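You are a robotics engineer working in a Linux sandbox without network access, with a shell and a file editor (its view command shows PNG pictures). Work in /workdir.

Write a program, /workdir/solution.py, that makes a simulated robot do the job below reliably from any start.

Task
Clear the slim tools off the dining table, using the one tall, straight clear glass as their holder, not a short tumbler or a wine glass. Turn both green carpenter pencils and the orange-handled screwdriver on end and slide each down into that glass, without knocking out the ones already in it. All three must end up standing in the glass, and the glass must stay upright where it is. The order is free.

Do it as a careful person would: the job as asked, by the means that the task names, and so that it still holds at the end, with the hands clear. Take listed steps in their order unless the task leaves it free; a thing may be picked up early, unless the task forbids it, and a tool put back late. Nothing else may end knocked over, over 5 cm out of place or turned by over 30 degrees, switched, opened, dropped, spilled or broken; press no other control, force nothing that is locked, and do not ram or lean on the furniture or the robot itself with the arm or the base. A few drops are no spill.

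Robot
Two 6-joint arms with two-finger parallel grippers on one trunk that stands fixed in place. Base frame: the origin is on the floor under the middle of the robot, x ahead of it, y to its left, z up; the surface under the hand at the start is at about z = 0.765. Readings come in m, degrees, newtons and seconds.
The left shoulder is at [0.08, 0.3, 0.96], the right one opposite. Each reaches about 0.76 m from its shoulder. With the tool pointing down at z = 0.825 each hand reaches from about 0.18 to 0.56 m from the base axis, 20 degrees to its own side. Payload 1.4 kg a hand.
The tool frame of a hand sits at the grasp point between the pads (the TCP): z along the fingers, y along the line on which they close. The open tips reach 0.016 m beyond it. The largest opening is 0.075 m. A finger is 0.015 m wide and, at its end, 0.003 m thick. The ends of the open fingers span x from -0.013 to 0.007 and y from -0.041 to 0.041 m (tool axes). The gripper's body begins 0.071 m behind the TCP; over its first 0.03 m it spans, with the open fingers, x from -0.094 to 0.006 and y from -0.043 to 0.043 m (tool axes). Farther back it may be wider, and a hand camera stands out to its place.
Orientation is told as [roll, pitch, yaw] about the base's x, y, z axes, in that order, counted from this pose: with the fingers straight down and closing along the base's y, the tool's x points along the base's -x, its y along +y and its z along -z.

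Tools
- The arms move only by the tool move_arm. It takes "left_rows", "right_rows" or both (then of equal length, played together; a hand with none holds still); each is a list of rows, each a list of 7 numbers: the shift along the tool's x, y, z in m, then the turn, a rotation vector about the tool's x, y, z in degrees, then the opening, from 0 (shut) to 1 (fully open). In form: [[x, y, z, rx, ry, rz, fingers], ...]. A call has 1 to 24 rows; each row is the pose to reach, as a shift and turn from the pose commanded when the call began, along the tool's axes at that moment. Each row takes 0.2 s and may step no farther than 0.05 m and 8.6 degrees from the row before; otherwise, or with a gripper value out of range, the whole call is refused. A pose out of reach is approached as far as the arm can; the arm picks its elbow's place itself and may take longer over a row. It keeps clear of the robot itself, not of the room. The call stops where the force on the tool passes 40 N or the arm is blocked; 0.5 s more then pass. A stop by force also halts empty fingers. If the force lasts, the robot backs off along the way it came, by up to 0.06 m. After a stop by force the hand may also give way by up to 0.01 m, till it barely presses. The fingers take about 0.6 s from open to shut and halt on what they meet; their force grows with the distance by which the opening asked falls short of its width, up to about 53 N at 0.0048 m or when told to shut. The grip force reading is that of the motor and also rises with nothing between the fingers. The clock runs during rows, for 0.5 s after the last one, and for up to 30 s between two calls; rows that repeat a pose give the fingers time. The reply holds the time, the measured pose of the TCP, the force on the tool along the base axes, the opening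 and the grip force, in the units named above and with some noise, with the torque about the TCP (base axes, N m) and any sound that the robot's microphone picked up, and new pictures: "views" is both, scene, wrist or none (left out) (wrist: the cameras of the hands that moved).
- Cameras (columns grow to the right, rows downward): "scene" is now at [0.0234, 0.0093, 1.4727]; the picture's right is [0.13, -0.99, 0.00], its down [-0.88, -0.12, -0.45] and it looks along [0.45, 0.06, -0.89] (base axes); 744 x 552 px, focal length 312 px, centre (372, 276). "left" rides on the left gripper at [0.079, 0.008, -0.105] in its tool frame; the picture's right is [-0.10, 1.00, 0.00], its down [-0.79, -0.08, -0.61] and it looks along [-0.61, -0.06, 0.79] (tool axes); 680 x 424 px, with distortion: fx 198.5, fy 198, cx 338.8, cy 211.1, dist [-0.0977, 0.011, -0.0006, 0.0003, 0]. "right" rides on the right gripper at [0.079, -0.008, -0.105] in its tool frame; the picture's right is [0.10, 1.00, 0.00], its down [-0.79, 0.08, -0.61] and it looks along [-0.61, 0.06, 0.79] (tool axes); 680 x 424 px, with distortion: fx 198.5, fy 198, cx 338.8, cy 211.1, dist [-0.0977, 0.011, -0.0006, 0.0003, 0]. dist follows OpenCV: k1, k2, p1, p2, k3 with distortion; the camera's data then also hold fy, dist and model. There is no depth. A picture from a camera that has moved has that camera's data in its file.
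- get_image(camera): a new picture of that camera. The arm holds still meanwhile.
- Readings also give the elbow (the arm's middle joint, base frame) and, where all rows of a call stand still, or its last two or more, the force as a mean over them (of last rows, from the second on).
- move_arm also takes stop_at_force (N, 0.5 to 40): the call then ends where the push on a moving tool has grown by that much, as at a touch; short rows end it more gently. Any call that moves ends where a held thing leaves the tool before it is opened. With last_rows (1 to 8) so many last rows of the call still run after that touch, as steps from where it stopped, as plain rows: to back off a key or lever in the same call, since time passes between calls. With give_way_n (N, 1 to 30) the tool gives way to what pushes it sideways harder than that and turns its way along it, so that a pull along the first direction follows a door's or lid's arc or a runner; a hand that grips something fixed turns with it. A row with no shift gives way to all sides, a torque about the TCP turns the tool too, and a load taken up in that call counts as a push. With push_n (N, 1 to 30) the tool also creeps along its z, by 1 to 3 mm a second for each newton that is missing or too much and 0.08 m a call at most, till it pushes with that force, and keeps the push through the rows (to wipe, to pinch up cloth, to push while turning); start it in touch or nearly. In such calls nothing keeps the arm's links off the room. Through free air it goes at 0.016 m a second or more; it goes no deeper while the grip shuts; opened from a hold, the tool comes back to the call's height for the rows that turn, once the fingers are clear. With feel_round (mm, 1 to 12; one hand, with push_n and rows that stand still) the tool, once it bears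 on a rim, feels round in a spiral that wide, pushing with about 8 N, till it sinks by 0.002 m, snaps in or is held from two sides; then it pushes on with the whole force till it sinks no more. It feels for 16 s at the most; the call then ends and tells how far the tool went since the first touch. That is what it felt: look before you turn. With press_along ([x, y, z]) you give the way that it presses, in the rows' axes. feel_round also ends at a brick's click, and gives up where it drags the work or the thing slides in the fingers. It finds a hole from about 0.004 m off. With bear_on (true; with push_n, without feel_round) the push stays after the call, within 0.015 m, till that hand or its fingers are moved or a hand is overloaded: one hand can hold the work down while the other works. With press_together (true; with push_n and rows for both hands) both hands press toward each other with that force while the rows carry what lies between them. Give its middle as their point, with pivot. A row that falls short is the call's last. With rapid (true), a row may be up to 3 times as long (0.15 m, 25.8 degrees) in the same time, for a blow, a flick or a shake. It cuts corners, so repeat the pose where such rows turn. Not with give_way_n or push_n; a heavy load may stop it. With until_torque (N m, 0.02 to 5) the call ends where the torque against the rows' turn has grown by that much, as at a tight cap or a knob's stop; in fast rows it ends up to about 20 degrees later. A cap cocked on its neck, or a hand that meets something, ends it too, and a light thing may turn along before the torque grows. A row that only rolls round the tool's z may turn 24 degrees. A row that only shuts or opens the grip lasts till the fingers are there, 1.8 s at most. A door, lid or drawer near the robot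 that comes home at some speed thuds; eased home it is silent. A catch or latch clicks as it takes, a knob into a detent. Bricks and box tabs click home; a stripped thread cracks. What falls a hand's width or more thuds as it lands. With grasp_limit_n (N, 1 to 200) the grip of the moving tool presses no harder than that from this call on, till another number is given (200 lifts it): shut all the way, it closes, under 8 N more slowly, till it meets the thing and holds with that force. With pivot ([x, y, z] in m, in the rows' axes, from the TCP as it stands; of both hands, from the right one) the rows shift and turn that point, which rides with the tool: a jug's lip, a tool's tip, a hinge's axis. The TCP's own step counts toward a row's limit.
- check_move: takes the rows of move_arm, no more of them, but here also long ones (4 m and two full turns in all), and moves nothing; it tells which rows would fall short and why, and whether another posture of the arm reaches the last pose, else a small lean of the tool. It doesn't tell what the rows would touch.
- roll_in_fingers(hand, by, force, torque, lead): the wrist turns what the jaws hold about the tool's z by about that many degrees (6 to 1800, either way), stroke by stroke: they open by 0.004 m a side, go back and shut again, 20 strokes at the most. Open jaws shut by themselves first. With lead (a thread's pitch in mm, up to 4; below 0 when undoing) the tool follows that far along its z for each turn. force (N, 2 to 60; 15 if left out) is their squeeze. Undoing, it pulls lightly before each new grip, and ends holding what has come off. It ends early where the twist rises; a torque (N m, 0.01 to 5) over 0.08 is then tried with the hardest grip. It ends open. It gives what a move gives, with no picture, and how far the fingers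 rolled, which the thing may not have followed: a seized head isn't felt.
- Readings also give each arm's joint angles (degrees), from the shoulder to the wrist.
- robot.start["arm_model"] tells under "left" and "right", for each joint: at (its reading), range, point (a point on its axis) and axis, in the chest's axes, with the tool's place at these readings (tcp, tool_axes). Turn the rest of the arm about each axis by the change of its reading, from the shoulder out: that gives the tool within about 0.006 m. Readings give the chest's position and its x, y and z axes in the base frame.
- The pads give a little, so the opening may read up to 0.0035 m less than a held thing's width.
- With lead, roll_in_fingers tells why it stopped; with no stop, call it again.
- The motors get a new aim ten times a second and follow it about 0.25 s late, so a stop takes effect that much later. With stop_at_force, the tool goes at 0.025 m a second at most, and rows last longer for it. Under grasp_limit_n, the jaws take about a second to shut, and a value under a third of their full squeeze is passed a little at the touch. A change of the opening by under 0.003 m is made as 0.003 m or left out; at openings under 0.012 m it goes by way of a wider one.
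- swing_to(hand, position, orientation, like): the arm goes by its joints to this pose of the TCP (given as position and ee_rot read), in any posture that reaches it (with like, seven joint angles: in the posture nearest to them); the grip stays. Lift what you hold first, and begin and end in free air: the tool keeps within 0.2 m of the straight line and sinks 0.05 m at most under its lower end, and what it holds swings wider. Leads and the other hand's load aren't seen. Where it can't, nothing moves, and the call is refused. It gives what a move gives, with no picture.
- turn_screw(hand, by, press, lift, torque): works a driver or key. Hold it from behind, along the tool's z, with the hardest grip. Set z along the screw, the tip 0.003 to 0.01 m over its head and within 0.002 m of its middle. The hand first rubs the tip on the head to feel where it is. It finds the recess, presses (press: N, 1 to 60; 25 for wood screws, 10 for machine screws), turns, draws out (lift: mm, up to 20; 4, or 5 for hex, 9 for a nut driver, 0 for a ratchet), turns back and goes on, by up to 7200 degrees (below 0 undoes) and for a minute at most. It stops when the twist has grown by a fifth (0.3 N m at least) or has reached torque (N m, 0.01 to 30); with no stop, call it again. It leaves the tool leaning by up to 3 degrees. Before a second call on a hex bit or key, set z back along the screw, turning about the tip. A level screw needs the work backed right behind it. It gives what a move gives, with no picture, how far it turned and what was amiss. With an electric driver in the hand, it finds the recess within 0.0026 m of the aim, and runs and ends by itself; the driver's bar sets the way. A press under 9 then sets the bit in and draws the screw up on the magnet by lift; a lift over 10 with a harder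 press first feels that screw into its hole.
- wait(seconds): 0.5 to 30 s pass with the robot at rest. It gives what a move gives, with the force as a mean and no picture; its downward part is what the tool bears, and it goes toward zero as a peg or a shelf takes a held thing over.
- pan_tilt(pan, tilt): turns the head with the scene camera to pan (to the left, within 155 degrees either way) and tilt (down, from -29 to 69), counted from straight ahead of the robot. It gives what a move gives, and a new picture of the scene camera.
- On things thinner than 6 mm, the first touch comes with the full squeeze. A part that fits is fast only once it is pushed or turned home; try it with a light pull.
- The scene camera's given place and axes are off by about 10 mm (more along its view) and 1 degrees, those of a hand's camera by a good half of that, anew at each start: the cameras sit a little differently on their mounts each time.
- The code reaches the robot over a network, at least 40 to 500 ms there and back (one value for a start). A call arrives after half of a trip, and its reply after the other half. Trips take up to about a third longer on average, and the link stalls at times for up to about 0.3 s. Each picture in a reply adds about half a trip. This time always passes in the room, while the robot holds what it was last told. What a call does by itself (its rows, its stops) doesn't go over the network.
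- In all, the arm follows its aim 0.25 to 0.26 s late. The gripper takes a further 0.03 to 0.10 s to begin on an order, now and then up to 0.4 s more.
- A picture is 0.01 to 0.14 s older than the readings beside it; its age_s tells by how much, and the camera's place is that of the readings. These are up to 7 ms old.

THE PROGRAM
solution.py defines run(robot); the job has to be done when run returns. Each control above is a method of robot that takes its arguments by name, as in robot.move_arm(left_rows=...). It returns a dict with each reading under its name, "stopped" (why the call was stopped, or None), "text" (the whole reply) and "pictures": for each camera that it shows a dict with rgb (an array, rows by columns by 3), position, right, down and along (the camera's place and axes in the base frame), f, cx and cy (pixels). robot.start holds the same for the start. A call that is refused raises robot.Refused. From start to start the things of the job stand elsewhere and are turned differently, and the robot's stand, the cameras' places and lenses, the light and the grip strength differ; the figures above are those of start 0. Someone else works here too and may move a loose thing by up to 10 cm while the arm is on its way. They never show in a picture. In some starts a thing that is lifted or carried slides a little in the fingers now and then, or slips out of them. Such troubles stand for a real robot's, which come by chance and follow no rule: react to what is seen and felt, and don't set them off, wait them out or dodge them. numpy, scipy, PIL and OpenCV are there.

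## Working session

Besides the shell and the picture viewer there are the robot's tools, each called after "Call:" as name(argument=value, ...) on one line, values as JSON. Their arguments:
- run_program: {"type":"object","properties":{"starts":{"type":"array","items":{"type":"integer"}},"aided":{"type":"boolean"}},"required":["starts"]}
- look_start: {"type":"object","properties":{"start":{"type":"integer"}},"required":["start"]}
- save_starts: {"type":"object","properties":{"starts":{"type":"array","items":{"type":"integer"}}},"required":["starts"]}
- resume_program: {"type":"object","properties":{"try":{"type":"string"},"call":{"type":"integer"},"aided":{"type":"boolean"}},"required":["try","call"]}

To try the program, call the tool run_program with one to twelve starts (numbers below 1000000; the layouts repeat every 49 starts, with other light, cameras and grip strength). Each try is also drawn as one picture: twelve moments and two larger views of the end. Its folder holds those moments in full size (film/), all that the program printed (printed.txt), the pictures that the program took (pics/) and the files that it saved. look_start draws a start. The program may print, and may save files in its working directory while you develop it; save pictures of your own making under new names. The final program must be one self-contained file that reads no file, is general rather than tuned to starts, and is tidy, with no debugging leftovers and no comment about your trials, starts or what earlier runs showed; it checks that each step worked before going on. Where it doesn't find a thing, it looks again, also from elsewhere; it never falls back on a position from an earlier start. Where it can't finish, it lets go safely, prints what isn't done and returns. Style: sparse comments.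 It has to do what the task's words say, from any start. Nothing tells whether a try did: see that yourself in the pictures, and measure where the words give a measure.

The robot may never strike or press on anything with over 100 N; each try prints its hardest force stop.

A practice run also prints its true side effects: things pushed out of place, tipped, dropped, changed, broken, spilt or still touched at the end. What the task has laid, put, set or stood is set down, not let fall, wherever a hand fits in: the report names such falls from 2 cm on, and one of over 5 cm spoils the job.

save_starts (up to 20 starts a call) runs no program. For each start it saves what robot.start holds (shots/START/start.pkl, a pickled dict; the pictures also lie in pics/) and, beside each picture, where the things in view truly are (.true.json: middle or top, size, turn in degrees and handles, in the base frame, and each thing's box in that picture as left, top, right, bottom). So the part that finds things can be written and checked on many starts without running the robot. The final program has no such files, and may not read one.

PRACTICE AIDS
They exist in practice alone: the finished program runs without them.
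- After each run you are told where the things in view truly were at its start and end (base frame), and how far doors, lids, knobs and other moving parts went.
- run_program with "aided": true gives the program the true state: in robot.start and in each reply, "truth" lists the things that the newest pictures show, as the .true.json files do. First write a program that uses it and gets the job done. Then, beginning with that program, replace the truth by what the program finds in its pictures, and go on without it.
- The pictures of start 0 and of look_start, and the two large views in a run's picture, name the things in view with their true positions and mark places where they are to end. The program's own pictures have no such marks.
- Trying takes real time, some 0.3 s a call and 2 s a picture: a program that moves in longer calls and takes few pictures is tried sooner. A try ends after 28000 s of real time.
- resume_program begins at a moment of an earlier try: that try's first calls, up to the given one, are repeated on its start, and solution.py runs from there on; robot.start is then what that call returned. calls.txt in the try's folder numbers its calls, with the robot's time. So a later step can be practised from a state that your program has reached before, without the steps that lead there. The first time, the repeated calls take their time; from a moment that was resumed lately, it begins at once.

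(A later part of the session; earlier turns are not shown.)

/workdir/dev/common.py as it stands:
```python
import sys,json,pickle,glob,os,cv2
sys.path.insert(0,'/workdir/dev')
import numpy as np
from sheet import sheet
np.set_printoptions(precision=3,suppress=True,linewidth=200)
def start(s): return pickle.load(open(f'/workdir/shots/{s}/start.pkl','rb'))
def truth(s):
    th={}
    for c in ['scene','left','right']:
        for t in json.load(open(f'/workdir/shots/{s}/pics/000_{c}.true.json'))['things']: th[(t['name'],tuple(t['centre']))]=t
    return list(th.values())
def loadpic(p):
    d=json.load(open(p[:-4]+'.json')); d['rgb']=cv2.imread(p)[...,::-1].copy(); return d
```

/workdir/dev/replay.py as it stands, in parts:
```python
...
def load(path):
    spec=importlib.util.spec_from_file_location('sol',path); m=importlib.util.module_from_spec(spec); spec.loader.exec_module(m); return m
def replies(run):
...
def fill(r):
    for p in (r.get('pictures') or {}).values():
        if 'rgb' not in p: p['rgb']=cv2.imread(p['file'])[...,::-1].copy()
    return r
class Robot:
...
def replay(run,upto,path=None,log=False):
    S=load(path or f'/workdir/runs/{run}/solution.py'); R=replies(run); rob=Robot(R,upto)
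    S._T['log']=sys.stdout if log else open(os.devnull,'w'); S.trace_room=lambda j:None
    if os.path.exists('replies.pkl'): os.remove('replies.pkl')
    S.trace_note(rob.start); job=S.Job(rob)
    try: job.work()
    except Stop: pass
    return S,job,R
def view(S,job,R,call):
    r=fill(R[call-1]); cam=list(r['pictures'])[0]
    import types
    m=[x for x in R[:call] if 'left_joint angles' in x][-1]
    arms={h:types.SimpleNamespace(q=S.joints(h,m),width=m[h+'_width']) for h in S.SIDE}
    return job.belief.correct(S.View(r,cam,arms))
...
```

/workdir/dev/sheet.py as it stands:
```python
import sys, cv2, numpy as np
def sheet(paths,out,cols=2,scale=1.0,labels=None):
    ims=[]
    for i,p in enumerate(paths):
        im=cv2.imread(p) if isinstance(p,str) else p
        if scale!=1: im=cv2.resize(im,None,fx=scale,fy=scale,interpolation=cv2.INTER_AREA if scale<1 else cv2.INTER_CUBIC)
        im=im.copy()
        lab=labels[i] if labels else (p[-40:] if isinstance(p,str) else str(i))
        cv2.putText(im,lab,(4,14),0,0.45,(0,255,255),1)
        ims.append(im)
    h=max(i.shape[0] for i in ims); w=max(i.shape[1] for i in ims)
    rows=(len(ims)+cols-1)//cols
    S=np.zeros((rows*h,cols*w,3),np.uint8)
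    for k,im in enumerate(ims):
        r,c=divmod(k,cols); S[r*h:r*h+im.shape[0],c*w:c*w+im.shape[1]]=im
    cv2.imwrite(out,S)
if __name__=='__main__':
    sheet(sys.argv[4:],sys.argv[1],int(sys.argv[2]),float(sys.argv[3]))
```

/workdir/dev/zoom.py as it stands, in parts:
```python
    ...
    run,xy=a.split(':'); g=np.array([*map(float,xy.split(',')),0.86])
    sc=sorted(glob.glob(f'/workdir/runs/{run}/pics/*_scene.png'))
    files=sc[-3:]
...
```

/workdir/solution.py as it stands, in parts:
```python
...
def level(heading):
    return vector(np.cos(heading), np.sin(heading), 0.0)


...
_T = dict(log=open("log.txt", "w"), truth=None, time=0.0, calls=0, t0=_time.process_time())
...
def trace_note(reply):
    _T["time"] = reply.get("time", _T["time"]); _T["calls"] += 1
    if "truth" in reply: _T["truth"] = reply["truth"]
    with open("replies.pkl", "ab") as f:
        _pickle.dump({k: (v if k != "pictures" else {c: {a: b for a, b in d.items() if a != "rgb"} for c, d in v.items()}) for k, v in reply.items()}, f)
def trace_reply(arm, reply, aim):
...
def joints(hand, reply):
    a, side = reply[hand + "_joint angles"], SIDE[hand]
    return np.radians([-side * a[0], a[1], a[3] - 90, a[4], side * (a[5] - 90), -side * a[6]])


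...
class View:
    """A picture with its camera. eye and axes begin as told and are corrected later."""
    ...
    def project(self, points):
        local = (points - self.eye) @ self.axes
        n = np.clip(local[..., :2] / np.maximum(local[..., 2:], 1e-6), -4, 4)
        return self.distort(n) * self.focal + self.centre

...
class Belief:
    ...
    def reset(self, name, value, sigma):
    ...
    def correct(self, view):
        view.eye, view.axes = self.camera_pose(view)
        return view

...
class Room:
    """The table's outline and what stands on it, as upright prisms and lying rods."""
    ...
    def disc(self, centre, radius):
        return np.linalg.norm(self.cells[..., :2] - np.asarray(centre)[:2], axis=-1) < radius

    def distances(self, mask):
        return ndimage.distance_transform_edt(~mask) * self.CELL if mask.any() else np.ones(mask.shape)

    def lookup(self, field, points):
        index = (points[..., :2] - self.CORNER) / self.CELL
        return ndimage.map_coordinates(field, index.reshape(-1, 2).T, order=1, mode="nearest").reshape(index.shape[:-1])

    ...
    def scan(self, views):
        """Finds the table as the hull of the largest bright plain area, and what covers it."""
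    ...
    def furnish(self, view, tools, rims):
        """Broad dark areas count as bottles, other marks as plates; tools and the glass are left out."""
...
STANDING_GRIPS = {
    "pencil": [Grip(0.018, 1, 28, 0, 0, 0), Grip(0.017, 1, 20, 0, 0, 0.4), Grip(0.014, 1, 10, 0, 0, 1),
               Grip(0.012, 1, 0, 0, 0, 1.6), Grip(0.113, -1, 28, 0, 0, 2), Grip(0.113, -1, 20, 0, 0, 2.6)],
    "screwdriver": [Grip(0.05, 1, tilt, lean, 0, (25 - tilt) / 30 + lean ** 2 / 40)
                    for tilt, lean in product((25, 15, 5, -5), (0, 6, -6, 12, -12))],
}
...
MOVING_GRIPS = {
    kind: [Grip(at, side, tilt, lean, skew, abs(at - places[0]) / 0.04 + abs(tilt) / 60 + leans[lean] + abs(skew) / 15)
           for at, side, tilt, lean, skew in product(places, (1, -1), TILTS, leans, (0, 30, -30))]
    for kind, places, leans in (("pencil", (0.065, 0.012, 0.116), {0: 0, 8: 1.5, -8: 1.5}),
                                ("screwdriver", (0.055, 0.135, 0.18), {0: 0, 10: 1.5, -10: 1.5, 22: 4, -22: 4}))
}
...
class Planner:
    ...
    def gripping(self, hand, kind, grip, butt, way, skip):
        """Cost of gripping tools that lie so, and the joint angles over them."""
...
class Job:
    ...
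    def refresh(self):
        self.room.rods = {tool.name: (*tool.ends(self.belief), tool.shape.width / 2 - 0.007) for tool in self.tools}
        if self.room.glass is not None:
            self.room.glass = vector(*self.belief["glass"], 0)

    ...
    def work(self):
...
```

View /workdir/dev/a.png

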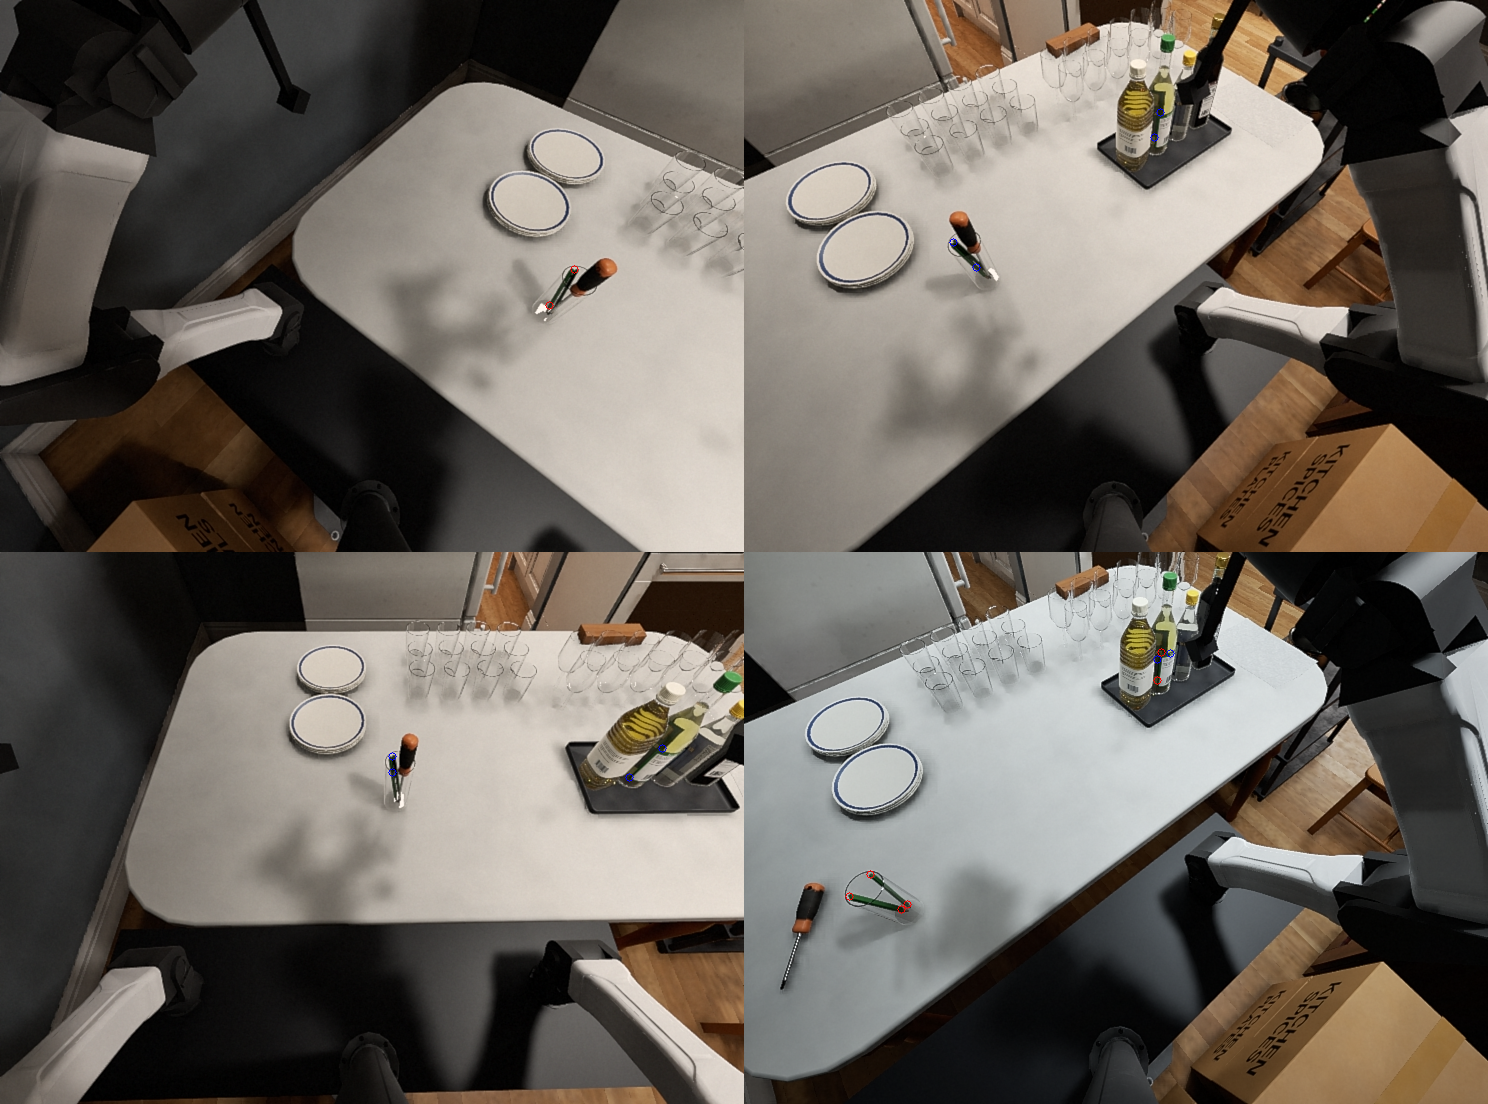

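```bash
cd /workdir; cat > dev/y3.py <<'E'
# obstacle maps of every survey of the given tries (camera as told)
import os,sys; os.chdir('/tmp'); sys.path.insert(0,'/workdir'); sys.path.insert(0,'/workdir/dev')
from common import *
import solution as S, types
S._T['log']=open(os.devnull,'w')
arms={h:types.SimpleNamespace(q=S.PARKED,width=0.075) for h in S.SIDE}
rows=[]
for run in sys.argv[1:]:
    sc=sorted(glob.glob(f'/workdir/runs/{run}/pics/*_scene.png')); num=[int(f.split('/')[-1][:3]) for f in sc]
    tri=[i for i in range(len(sc)-2) if num[i+2]==num[i]+2]; row=[]
    for i in tri[-5:]:
        vs=[S.View({'pictures':{'scene':loadpic(p)}},'scene',arms) for p in sc[i:i+3]]
        r=S.Room(None); r.scan(vs); r.furnish(vs[-1],[],[])
        img=np.zeros(r.inland.shape+(3,),np.uint8); img[r.inland>0]=110; img[~r.seen]//=2
        img[r.prisms[0][0]==0]=(0,0,255); img[r.covered&(r.inland>-0.05)]|=np.uint8([255,200,0])
        img=img[::-1,::-1][20:260,100:].copy(); cv2.putText(img,f'{run[4:]} {num[i]}',(3,230),0,0.5,(0,255,255),1); row.append(img)
    rows.append(np.hstack(row+[row[0]*0]*(5-len(row))))
cv2.imwrite('/workdir/dev/a.png',np.vstack(rows))
E
OMP_NUM_THREADS=1 python3 dev/y3.py 029_start45 029_start48 029_start44 029_start42
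```

```text
(no output)
```

View /workdir/dev/a.png

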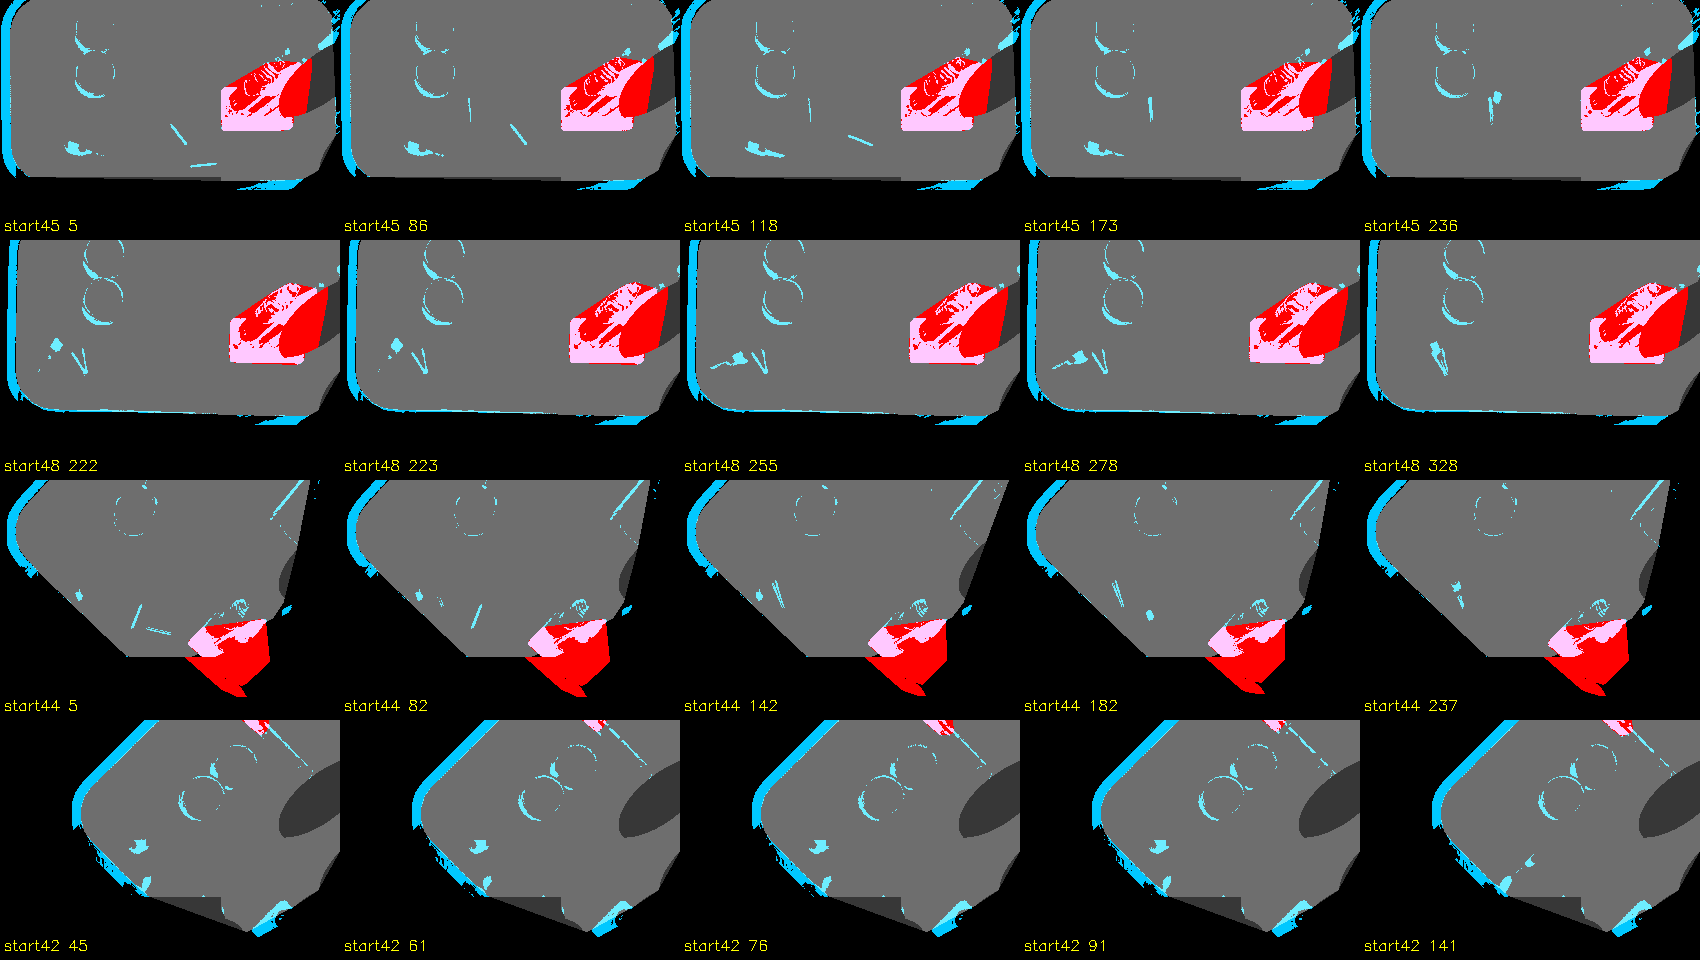

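```bash
cd /workdir; cat dev/replay.py; cat > dev/y4.py <<'E'
# overlay of the plate model on pictures of an aided try
from replay import *
import types,contextlib
run=sys.argv[1]
S=load(f'/workdir/runs/{run}/solution.py'); R=replies(run); S._T['log']=open(os.devnull,'w'); S.trace_room=lambda j:None; S.trace_note=lambda r:None
calls=[int(a) for a in sys.argv[2:]]
rob=Robot(R,max(calls)+1); job=S.Job(rob)
try:
    with contextlib.redirect_stdout(None): job.work()
except Stop: pass
ims=[]
for c in calls:
    r=fill(R[c-1]); m=[x for x in R[:c] if 'left_joint angles' in x][-1]; cam=list(r['pictures'])[0]
    arms={h:types.SimpleNamespace(q=S.joints(h,m),width=m[h+'_width']) for h in S.SIDE}
    v=job.belief.correct(S.View(r,cam,arms)); im=np.ascontiguousarray(r['pictures'][cam]['rgb'][...,::-1]); im=np.clip(255*(im/255)**0.6,0,255).astype(np.uint8)
    lo,hi=S.PLATE_LOW,S.PLATE_HIGH
    for z,col in((lo[2],(0,255,0)),(hi[2],(0,0,255))):
        cs=np.array([[lo[0],lo[1],z],[hi[0],lo[1],z],[hi[0],hi[1],z]])
        for a,b in zip(cs,cs[1:]):
            for p in v.project(np.linspace(a,b,int(np.linalg.norm(a-b)/0.01))):
                cv2.circle(im,tuple(np.clip(p,-999,999).round().astype(int).tolist()),1,col,-1)
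    print(c,cam,v.eye); ims.append(cv2.resize(im,(744,464)) if cam!='scene' else im[88:])
cv2.imwrite('/workdir/dev/a.png',np.vstack([np.hstack(ims[i:i+2]) for i in range(0,len(ims),2)]))
E
cd dev; OMP_NUM_THREADS=1 python3 y4.py 030_start91 14 23 27 30
```

```text
# replay a run's recorded replies through a solution; stop when trace call number `upto` has been served and the next is asked
import os,sys,glob,pickle,importlib.util,numpy as np,cv2
os.makedirs('/tmp/rp',exist_ok=True); os.chdir('/tmp/rp')
class Stop(BaseException): pass
def load(path):
    spec=importlib.util.spec_from_file_location('sol',path); m=importlib.util.module_from_spec(spec); spec.loader.exec_module(m); return m
def replies(run):
    d='/workdir/runs/'+run; R=[]
    with open(d+'/replies.pkl','rb') as f:
        while True:
            try: R.append(pickle.load(f))
            except EOFError: break
    files=sorted(p for p in glob.glob(d+'/pics/*.png') if not os.path.basename(p).startswith('000'))
    k=0
    for i,r in enumerate(R):
        for c,p in (r.get('pictures') or {}).items():
            if i==0: p['file']=f'{d}/pics/000_{c}.png'
            else: p['file']=files[k]; k+=1; assert c in p['file'],(c,p['file'])
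    return R
def fill(r):
    for p in (r.get('pictures') or {}).values():
        if 'rgb' not in p: p['rgb']=cv2.imread(p['file'])[...,::-1].copy()
    return r
class Robot:
    class Refused(Exception): pass
    def __init__(s,R,upto): s.R,s.n,s.upto=R,1,upto; s.start=fill(R[0])
    def _next(s,**k):
        if s.n>=s.upto or s.n>=len(s.R): raise Stop
        s.n+=1; return fill(s.R[s.n-1])
    move_arm=get_image=pan_tilt=wait=swing_to=_next
def replay(run,upto,path=None,log=False):
    S=load(path or f'/workdir/runs/{run}/solution.py'); R=replies(run); rob=Robot(R,upto)
    S._T['log']=sys.stdout if log else open(os.devnull,'w'); S.trace_room=lambda j:None
    if os.path.exists('replies.pkl'): os.remove('replies.pkl')
    S.trace_note(rob.start); job=S.Job(rob)
    try: job.work()
    except Stop: pass
    return S,job,R
def view(S,job,R,call):
    r=fill(R[call-1]); cam=list(r['pictures'])[0]
    import types
    m=[x for x in R[:call] if 'left_joint angles' in x][-1]
    arms={h:types.SimpleNamespace(q=S.joints(h,m),width=m[h+'_width']) for h in S.SIDE}
    return job.belief.correct(S.View(r,cam,arms))
def crop(run,calls,out='/workdir/dev/a.png',k=3,box=None,cols=3):
    R=replies(run); ims=[]
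    for c in calls:
        for cam,p in R[c-1]['pictures'].items():
            im=cv2.imread(p['file']); x0,y0,x1,y1=box or (0,0,im.shape[1],im.shape[0])
            im=cv2.resize(im[y0:y1,x0:x1],None,fx=k,fy=k,interpolation=cv2.INTER_CUBIC); cv2.putText(im,f'{run[4:]} {c}',(2,14),0,0.5,(0,0,255),1); ims.append(im)
    return ims
def save(ims,cols=3,out='/workdir/dev/a.png'):
    h=max(i.shape[0] for i in ims); w=max(i.shape[1] for i in ims)
    ims=[np.pad(i,((0,h-i.shape[0]),(0,w-i.shape[1]),(0,0))) for i in ims]
    while len(ims)%cols: ims.append(ims[0]*0)
    cv2.imwrite(out,np.vstack([np.hstack(ims[i:i+cols]) for i in range(0,len(ims),cols)]))
14 scene [-0.0054 -0.0373  1.4761]
23 right [ 0.2858 -0.23    1.1361]
27 right [ 0.2402 -0.3626  0.9762]
30 right [ 0.2325 -0.3679  0.9318]
```

View /workdir/dev/a.png

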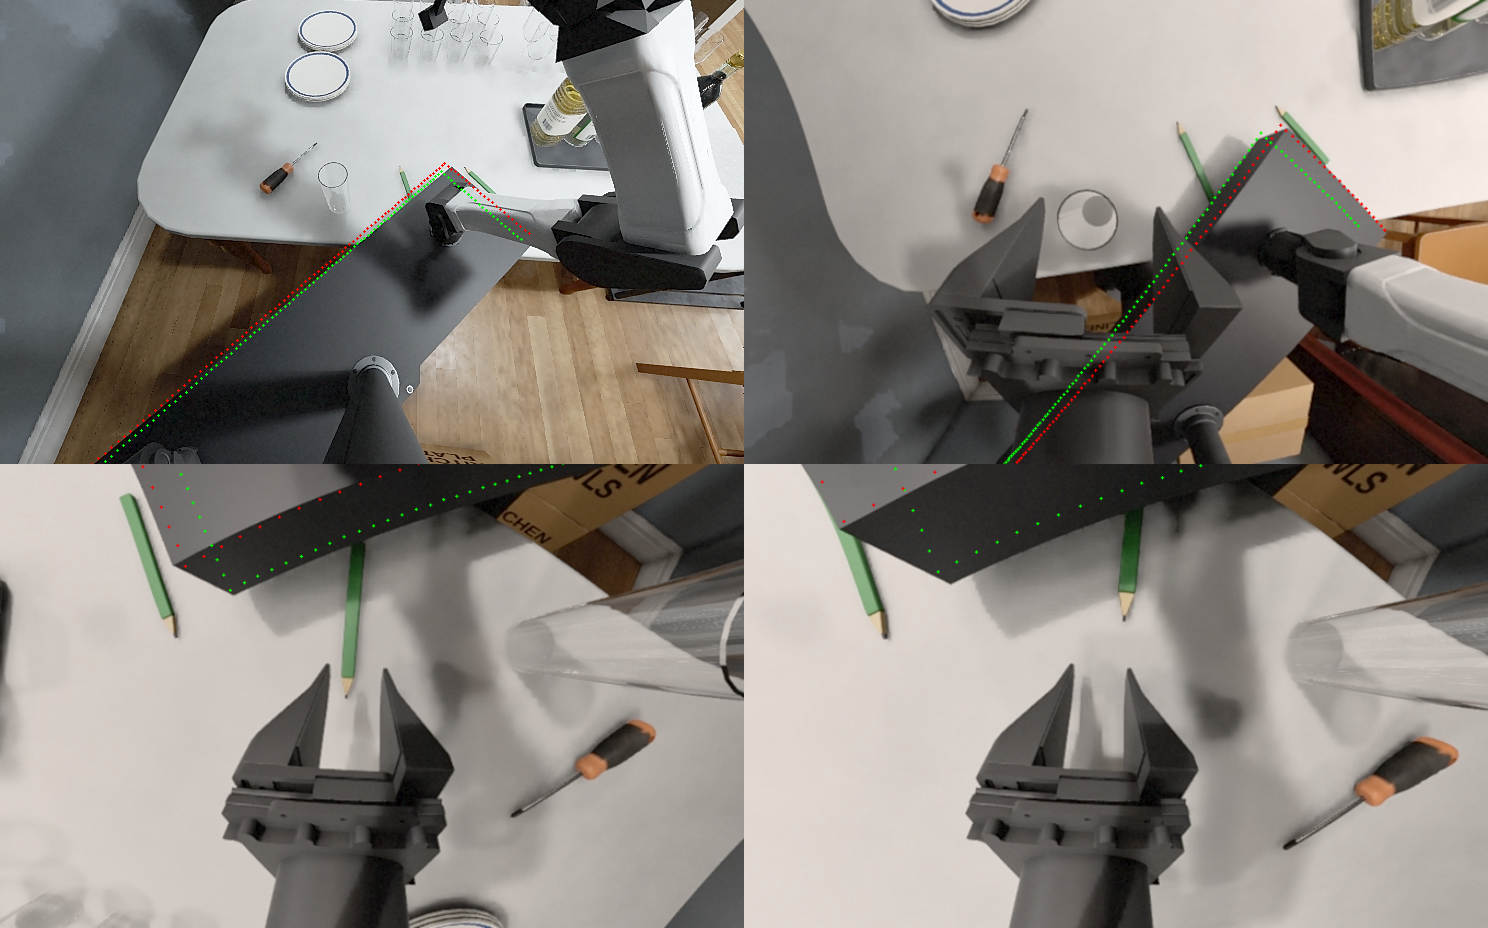

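```bash
cd /workdir; cat > dev/y5.py <<'E'
# reach of pencils near the plate (layout 42)
import os,sys; os.chdir('/tmp'); sys.path.insert(0,'/workdir'); sys.path.insert(0,'/workdir/dev')
from common import *
import solution as S, time, types
S._T['log']=open(os.devnull,'w')
job=S.Job(types.SimpleNamespace(start=start(0))); r=job.room
tall=np.zeros(r.cells.shape[:2],bool)
for k in range(5): tall|=r.disc(np.array([0.2,-0.72])+k*np.array([-0.055,-0.055])-[0.03,0.03],0.085)
r.prisms=[(r.distances(tall),1.085)]; r.inland=np.ones(tall.shape); r.free=np.minimum(r.distances(tall),r.cells[...,0]-0.17)
job.belief.reset('glass',[0.301,-0.188],0.01); r.glass=np.zeros(3); job.refresh()
def test(x,y,yaw):
    w=S.level(np.radians(yaw)); butt=np.array([x,y,0.7685])-w*0.071
    out=[]
    for gs in (S.STANDING_GRIPS['pencil'],S.MOVING_GRIPS['pencil']):
        c=[(job.planner.gripping(h,'pencil',g,butt[None],w[None],[])[0][0]+g.cost,h,g) for h in S.SIDE for g in gs]
        c,h,g=min(c,key=lambda t:t[0]); out.append(f'{c:5.1f} {h[0]} {tuple(g[:5])}' if np.isfinite(c) else '  -')
    return out
if __name__=='__main__':
    for p in ((0.215,-0.35,-27),(0.087,-0.51,-3),(0.158,-0.398,-32),(0.156,-0.303,-27)): print(p,test(*p))
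    for x,y,yaw in ((0.215,-0.35,-27),(0.087,-0.51,-3)):
        for a in range(0,360,30):
            p=(round(x+0.075*np.cos(np.radians(a)),3),round(y+0.075*np.sin(np.radians(a)),3),yaw); print(a,np.array(p),test(*p))
E
OMP_NUM_THREADS=1 python3 dev/y5.py; grep -h "tray\|bottle" -o runs/030_start42/printed.txt | head -1; python3 - <<'E'
import sys; sys.path.insert(0,'/workdir/dev')
from replay import *
seen={}
for r in replies('030_start42'):
    for t in r.get('truth') or []:
        if 'bottle' in t['name'] or 'table' in t['name']: seen[t['name']]=t
for t in seen.values(): print(t['name'],t['centre'],t.get('size'),t['yaw'])
E
```

```text
(0.215, -0.35, -27) ['  2.0 r (0.113, -1, 28, 0, 0)', '  1.4 r (0.065, -1, 20, 0, 0)']
(0.087, -0.51, -3) ['  0.2 r (0.018, 1, 28, 0, 0)', '  0.0 r (0.065, -1, 0, 0, 0)']
(0.158, -0.398, -32) ['  2.3 r (0.113, -1, 28, 0, 0)', '  2.8 r (0.116, -1, 20, 0, 0)']
(0.156, -0.303, -27) ['  2.4 r (0.113, -1, 28, 0, 0)', '  2.8 r (0.116, -1, 20, 0, 0)']
0 [  0.29  -0.35 -27.  ] ['  2.1 r (0.113, -1, 28, 0, 0)', '  0.3 r (0.065, -1, 20, 0, 0)']
30 [  0.28   -0.312 -27.   ] ['  2.0 r (0.113, -1, 28, 0, 0)', '  0.3 r (0.065, -1, 20, 0, 0)']
60 [  0.252  -0.285 -27.   ] ['  2.0 r (0.113, -1, 28, 0, 0)', '  0.3 r (0.065, -1, 20, 0, 0)']
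90 [  0.215  -0.275 -27.   ] ['  2.0 r (0.113, -1, 28, 0, 0)', '  1.4 r (0.065, -1, 20, 0, 0)']
120 [  0.178  -0.285 -27.   ] ['  2.0 r (0.113, -1, 28, 0, 0)', '  2.3 r (0.116, -1, 20, 0, 0)']
150 [  0.15   -0.312 -27.   ] ['  3.2 r (0.113, -1, 28, 0, 0)', '  3.5 r (0.116, -1, 20, 0, 0)']
180 [  0.14  -0.35 -27.  ] ['  5.5 r (0.113, -1, 28, 0, 0)', '  5.0 r (0.116, -1, 20, 0, 30)']
210 [  0.15   -0.387 -27.   ] ['  2.9 r (0.113, -1, 28, 0, 0)', '  2.8 r (0.116, -1, 20, 0, 0)']
240 [  0.177  -0.415 -27.   ] ['  2.0 r (0.113, -1, 28, 0, 0)', '  2.3 r (0.116, -1, 20, 0, 0)']
270 [  0.215  -0.425 -27.   ] ['  2.0 r (0.113, -1, 28, 0, 0)', '  1.3 r (0.065, -1, 20, 0, 0)']
300 [  0.252  -0.415 -27.   ] ['  2.0 r (0.113, -1, 28, 0, 0)', '  0.3 r (0.065, -1, 20, 0, 0)']
330 [  0.28   -0.388 -27.   ] ['  2.1 r (0.113, -1, 28, 0, 0)', '  0.3 r (0.065, -1, 20, 0, 0)']
0 [ 0.162 -0.51  -3.   ] ['  0.2 r (0.018, 1, 28, 0, 0)', '  0.0 r (0.065, -1, 0, 0, 0)']
30 [ 0.152 -0.473 -3.   ] ['  2.0 r (0.113, -1, 28, 0, 0)', '  1.6 r (0.116, -1, 20, 0, 0)']
60 [ 0.124 -0.445 -3.   ] ['  4.1 r (0.113, -1, 28, 0, 0)', '  4.1 r (0.116, -1, 20, 0, 0)']
90 [ 0.087 -0.435 -3.   ] ['  -', '  -']
120 [ 0.05  -0.445 -3.   ] ['  -', '  -']
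150 [ 0.022 -0.473 -3.   ] ['  -', '  4.5 r (0.065, -1, 20, 0, -30)']
180 [ 0.012 -0.51  -3.   ] ['  0.3 r (0.018, 1, 28, 0, 0)', '  0.0 r (0.065, -1, 0, 0, 0)']
210 [ 0.022 -0.548 -3.   ] ['  0.0 r (0.018, 1, 28, 0, 0)', '  0.0 r (0.065, 1, 0, 0, 0)']
240 [ 0.049 -0.575 -3.   ] ['  0.0 r (0.018, 1, 28, 0, 0)', '  0.0 r (0.065, 1, 0, 0, 0)']
270 [ 0.087 -0.585 -3.   ] ['  0.0 r (0.018, 1, 28, 0, 0)', '  0.0 r (0.065, 1, 0, 0, 0)']
300 [ 0.124 -0.575 -3.   ] ['  0.0 r (0.018, 1, 28, 0, 0)', '  0.3 r (0.065, 1, 0, 0, 0)']
330 [ 0.152 -0.548 -3.   ] ['  0.0 r (0.018, 1, 28, 0, 0)', '  0.0 r (0.065, -1, 0, 0, 0)']
vegetable oil bottle [0.081, -0.768, 0.905] [0.08, 0.08, 0.273] 56.0
elderflower bottle [0.018, -0.83, 0.918] [0.072, 0.072, 0.298] 64.0
```

```bash
cd /workdir; cat > dev/y6.py <<'E'
import os,sys; os.chdir('/tmp'); sys.path.insert(0,'/workdir'); sys.path.insert(0,'/workdir/dev')
from common import *
import solution as S, types
S._T['log']=open(os.devnull,'w')
arms={h:types.SimpleNamespace(q=S.PARKED,width=0.075) for h in S.SIDE}
by={}
for d in sorted(glob.glob('/workdir/runs/0[12]*')):
    if os.path.exists(d+'/pics/007_scene.png') and os.path.exists(d+'/pics/005_scene.png'): by[int(d.split('start')[1])%49]=d
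for k,d in sorted(by.items()):
    vs=[S.View({'pictures':{'scene':loadpic(d+f'/pics/00{i}_scene.png')}},'scene',arms) for i in (5,6,7)]
    r=S.Room(None); r.scan(vs); r.furnish(vs[-1],[],[])
    p=np.array([[0.1,0.5,0],[0.1,-0.5,0]])
    print(k,r.lookup(r.inland,p).round(2),r.lookup(r.prisms[0][0],p).round(2),end=' | ')
E
OMP_NUM_THREADS=1 python3 dev/y6.py; ls dev/cache | wc -l
```

```text
0 [-0.14 -0.09] [1.11 0.35] | 2 [-0.06 -0.52] [1.12 0.89] | 3 [-0.19 -0.12] [1.15 0.4 ] | 4 [-0.16 -0.14] [1.09 0.41] | 5 [-0.18 -0.14] [1.1  0.39] | 6 [-0.17 -0.13] [1.08 0.39] | 7 [-0.16 -0.13] [1.1 0.4] | 8 [-0.12 -0.1 ] [1.06 0.36] | 9 [-0.15 -0.12] [1.02 0.38] | 10 [-0.19 -0.14] [1.11 0.41] | 11 [-0.18 -0.13] [1.11 0.4 ] | 12 [-0.12 -0.09] [1.03 0.36] | 13 [-0.12 -0.08] [1.06 0.35] | 14 [-0.16 -0.14] [1.09 0.41] | 15 [-0.12 -0.09] [1.01 0.35] | 16 [-0.2  -0.16] [1.13 0.42] | 17 [-0.15 -0.12] [1.08 0.39] | 18 [-0.18 -0.14] [1.13 0.4 ] | 19 [-0.15 -0.12] [1.08 0.39] | 20 [-0.18 -0.13] [1.14 0.41] | 21 [-0.12 -0.12] [1.06 0.38] | 22 [-0.14 -0.12] [1.05 0.38] | 23 [-0.19 -0.14] [1.13 0.4 ] | 24 [-0.51 -0.1 ] [0.9 0. ] | 25 [-0.18 -0.14] [1.1  0.41] | 26 [-0.17 -0.15] [1.04 0.42] | 27 [-0.19 -0.14] [1.11 0.4 ] | 28 [ 0.04 -0.52] [0.75 0.79] | 29 [-0.47  0.04] [1.49 0.96] | 30 [-0.19 -0.14] [1.11 0.39] | 31 [-0.12 -0.1 ] [1.05 0.36] | 32 [-0.15 -0.14] [1.05 0.39] | 33 [-0.16 -0.14] [1.07 0.4 ] | 34 [-0.13 -0.09] [1.1  0.35] | 35 [-0.15 -0.12] [1.09 0.39] | 36 [-0.15 -0.12] [1.07 0.39] | 37 [-0.15 -0.12] [1.06 0.38] | 38 [-0.47 -0.1 ] [1.05 0.05] | 40 [-0.16 -0.16] [1.08 0.43] | 41 [-0.18 -0.13] [1.14 0.4 ] | 42 [-0.53  0.01] [1.49 0.96] | 43 [-0.16 -0.14] [1.07 0.4 ] | 44 [-0.45 -0.16] [0.84 0.  ] | 45 [-0.13 -0.1 ] [1.05 0.35] | 46 [-0.06 -0.52] [1.1  0.89] | 47 [-0.15 -0.12] [1.07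 0.39] | 48 [-0.19 -0.12] [1.12 0.39] | 46
```

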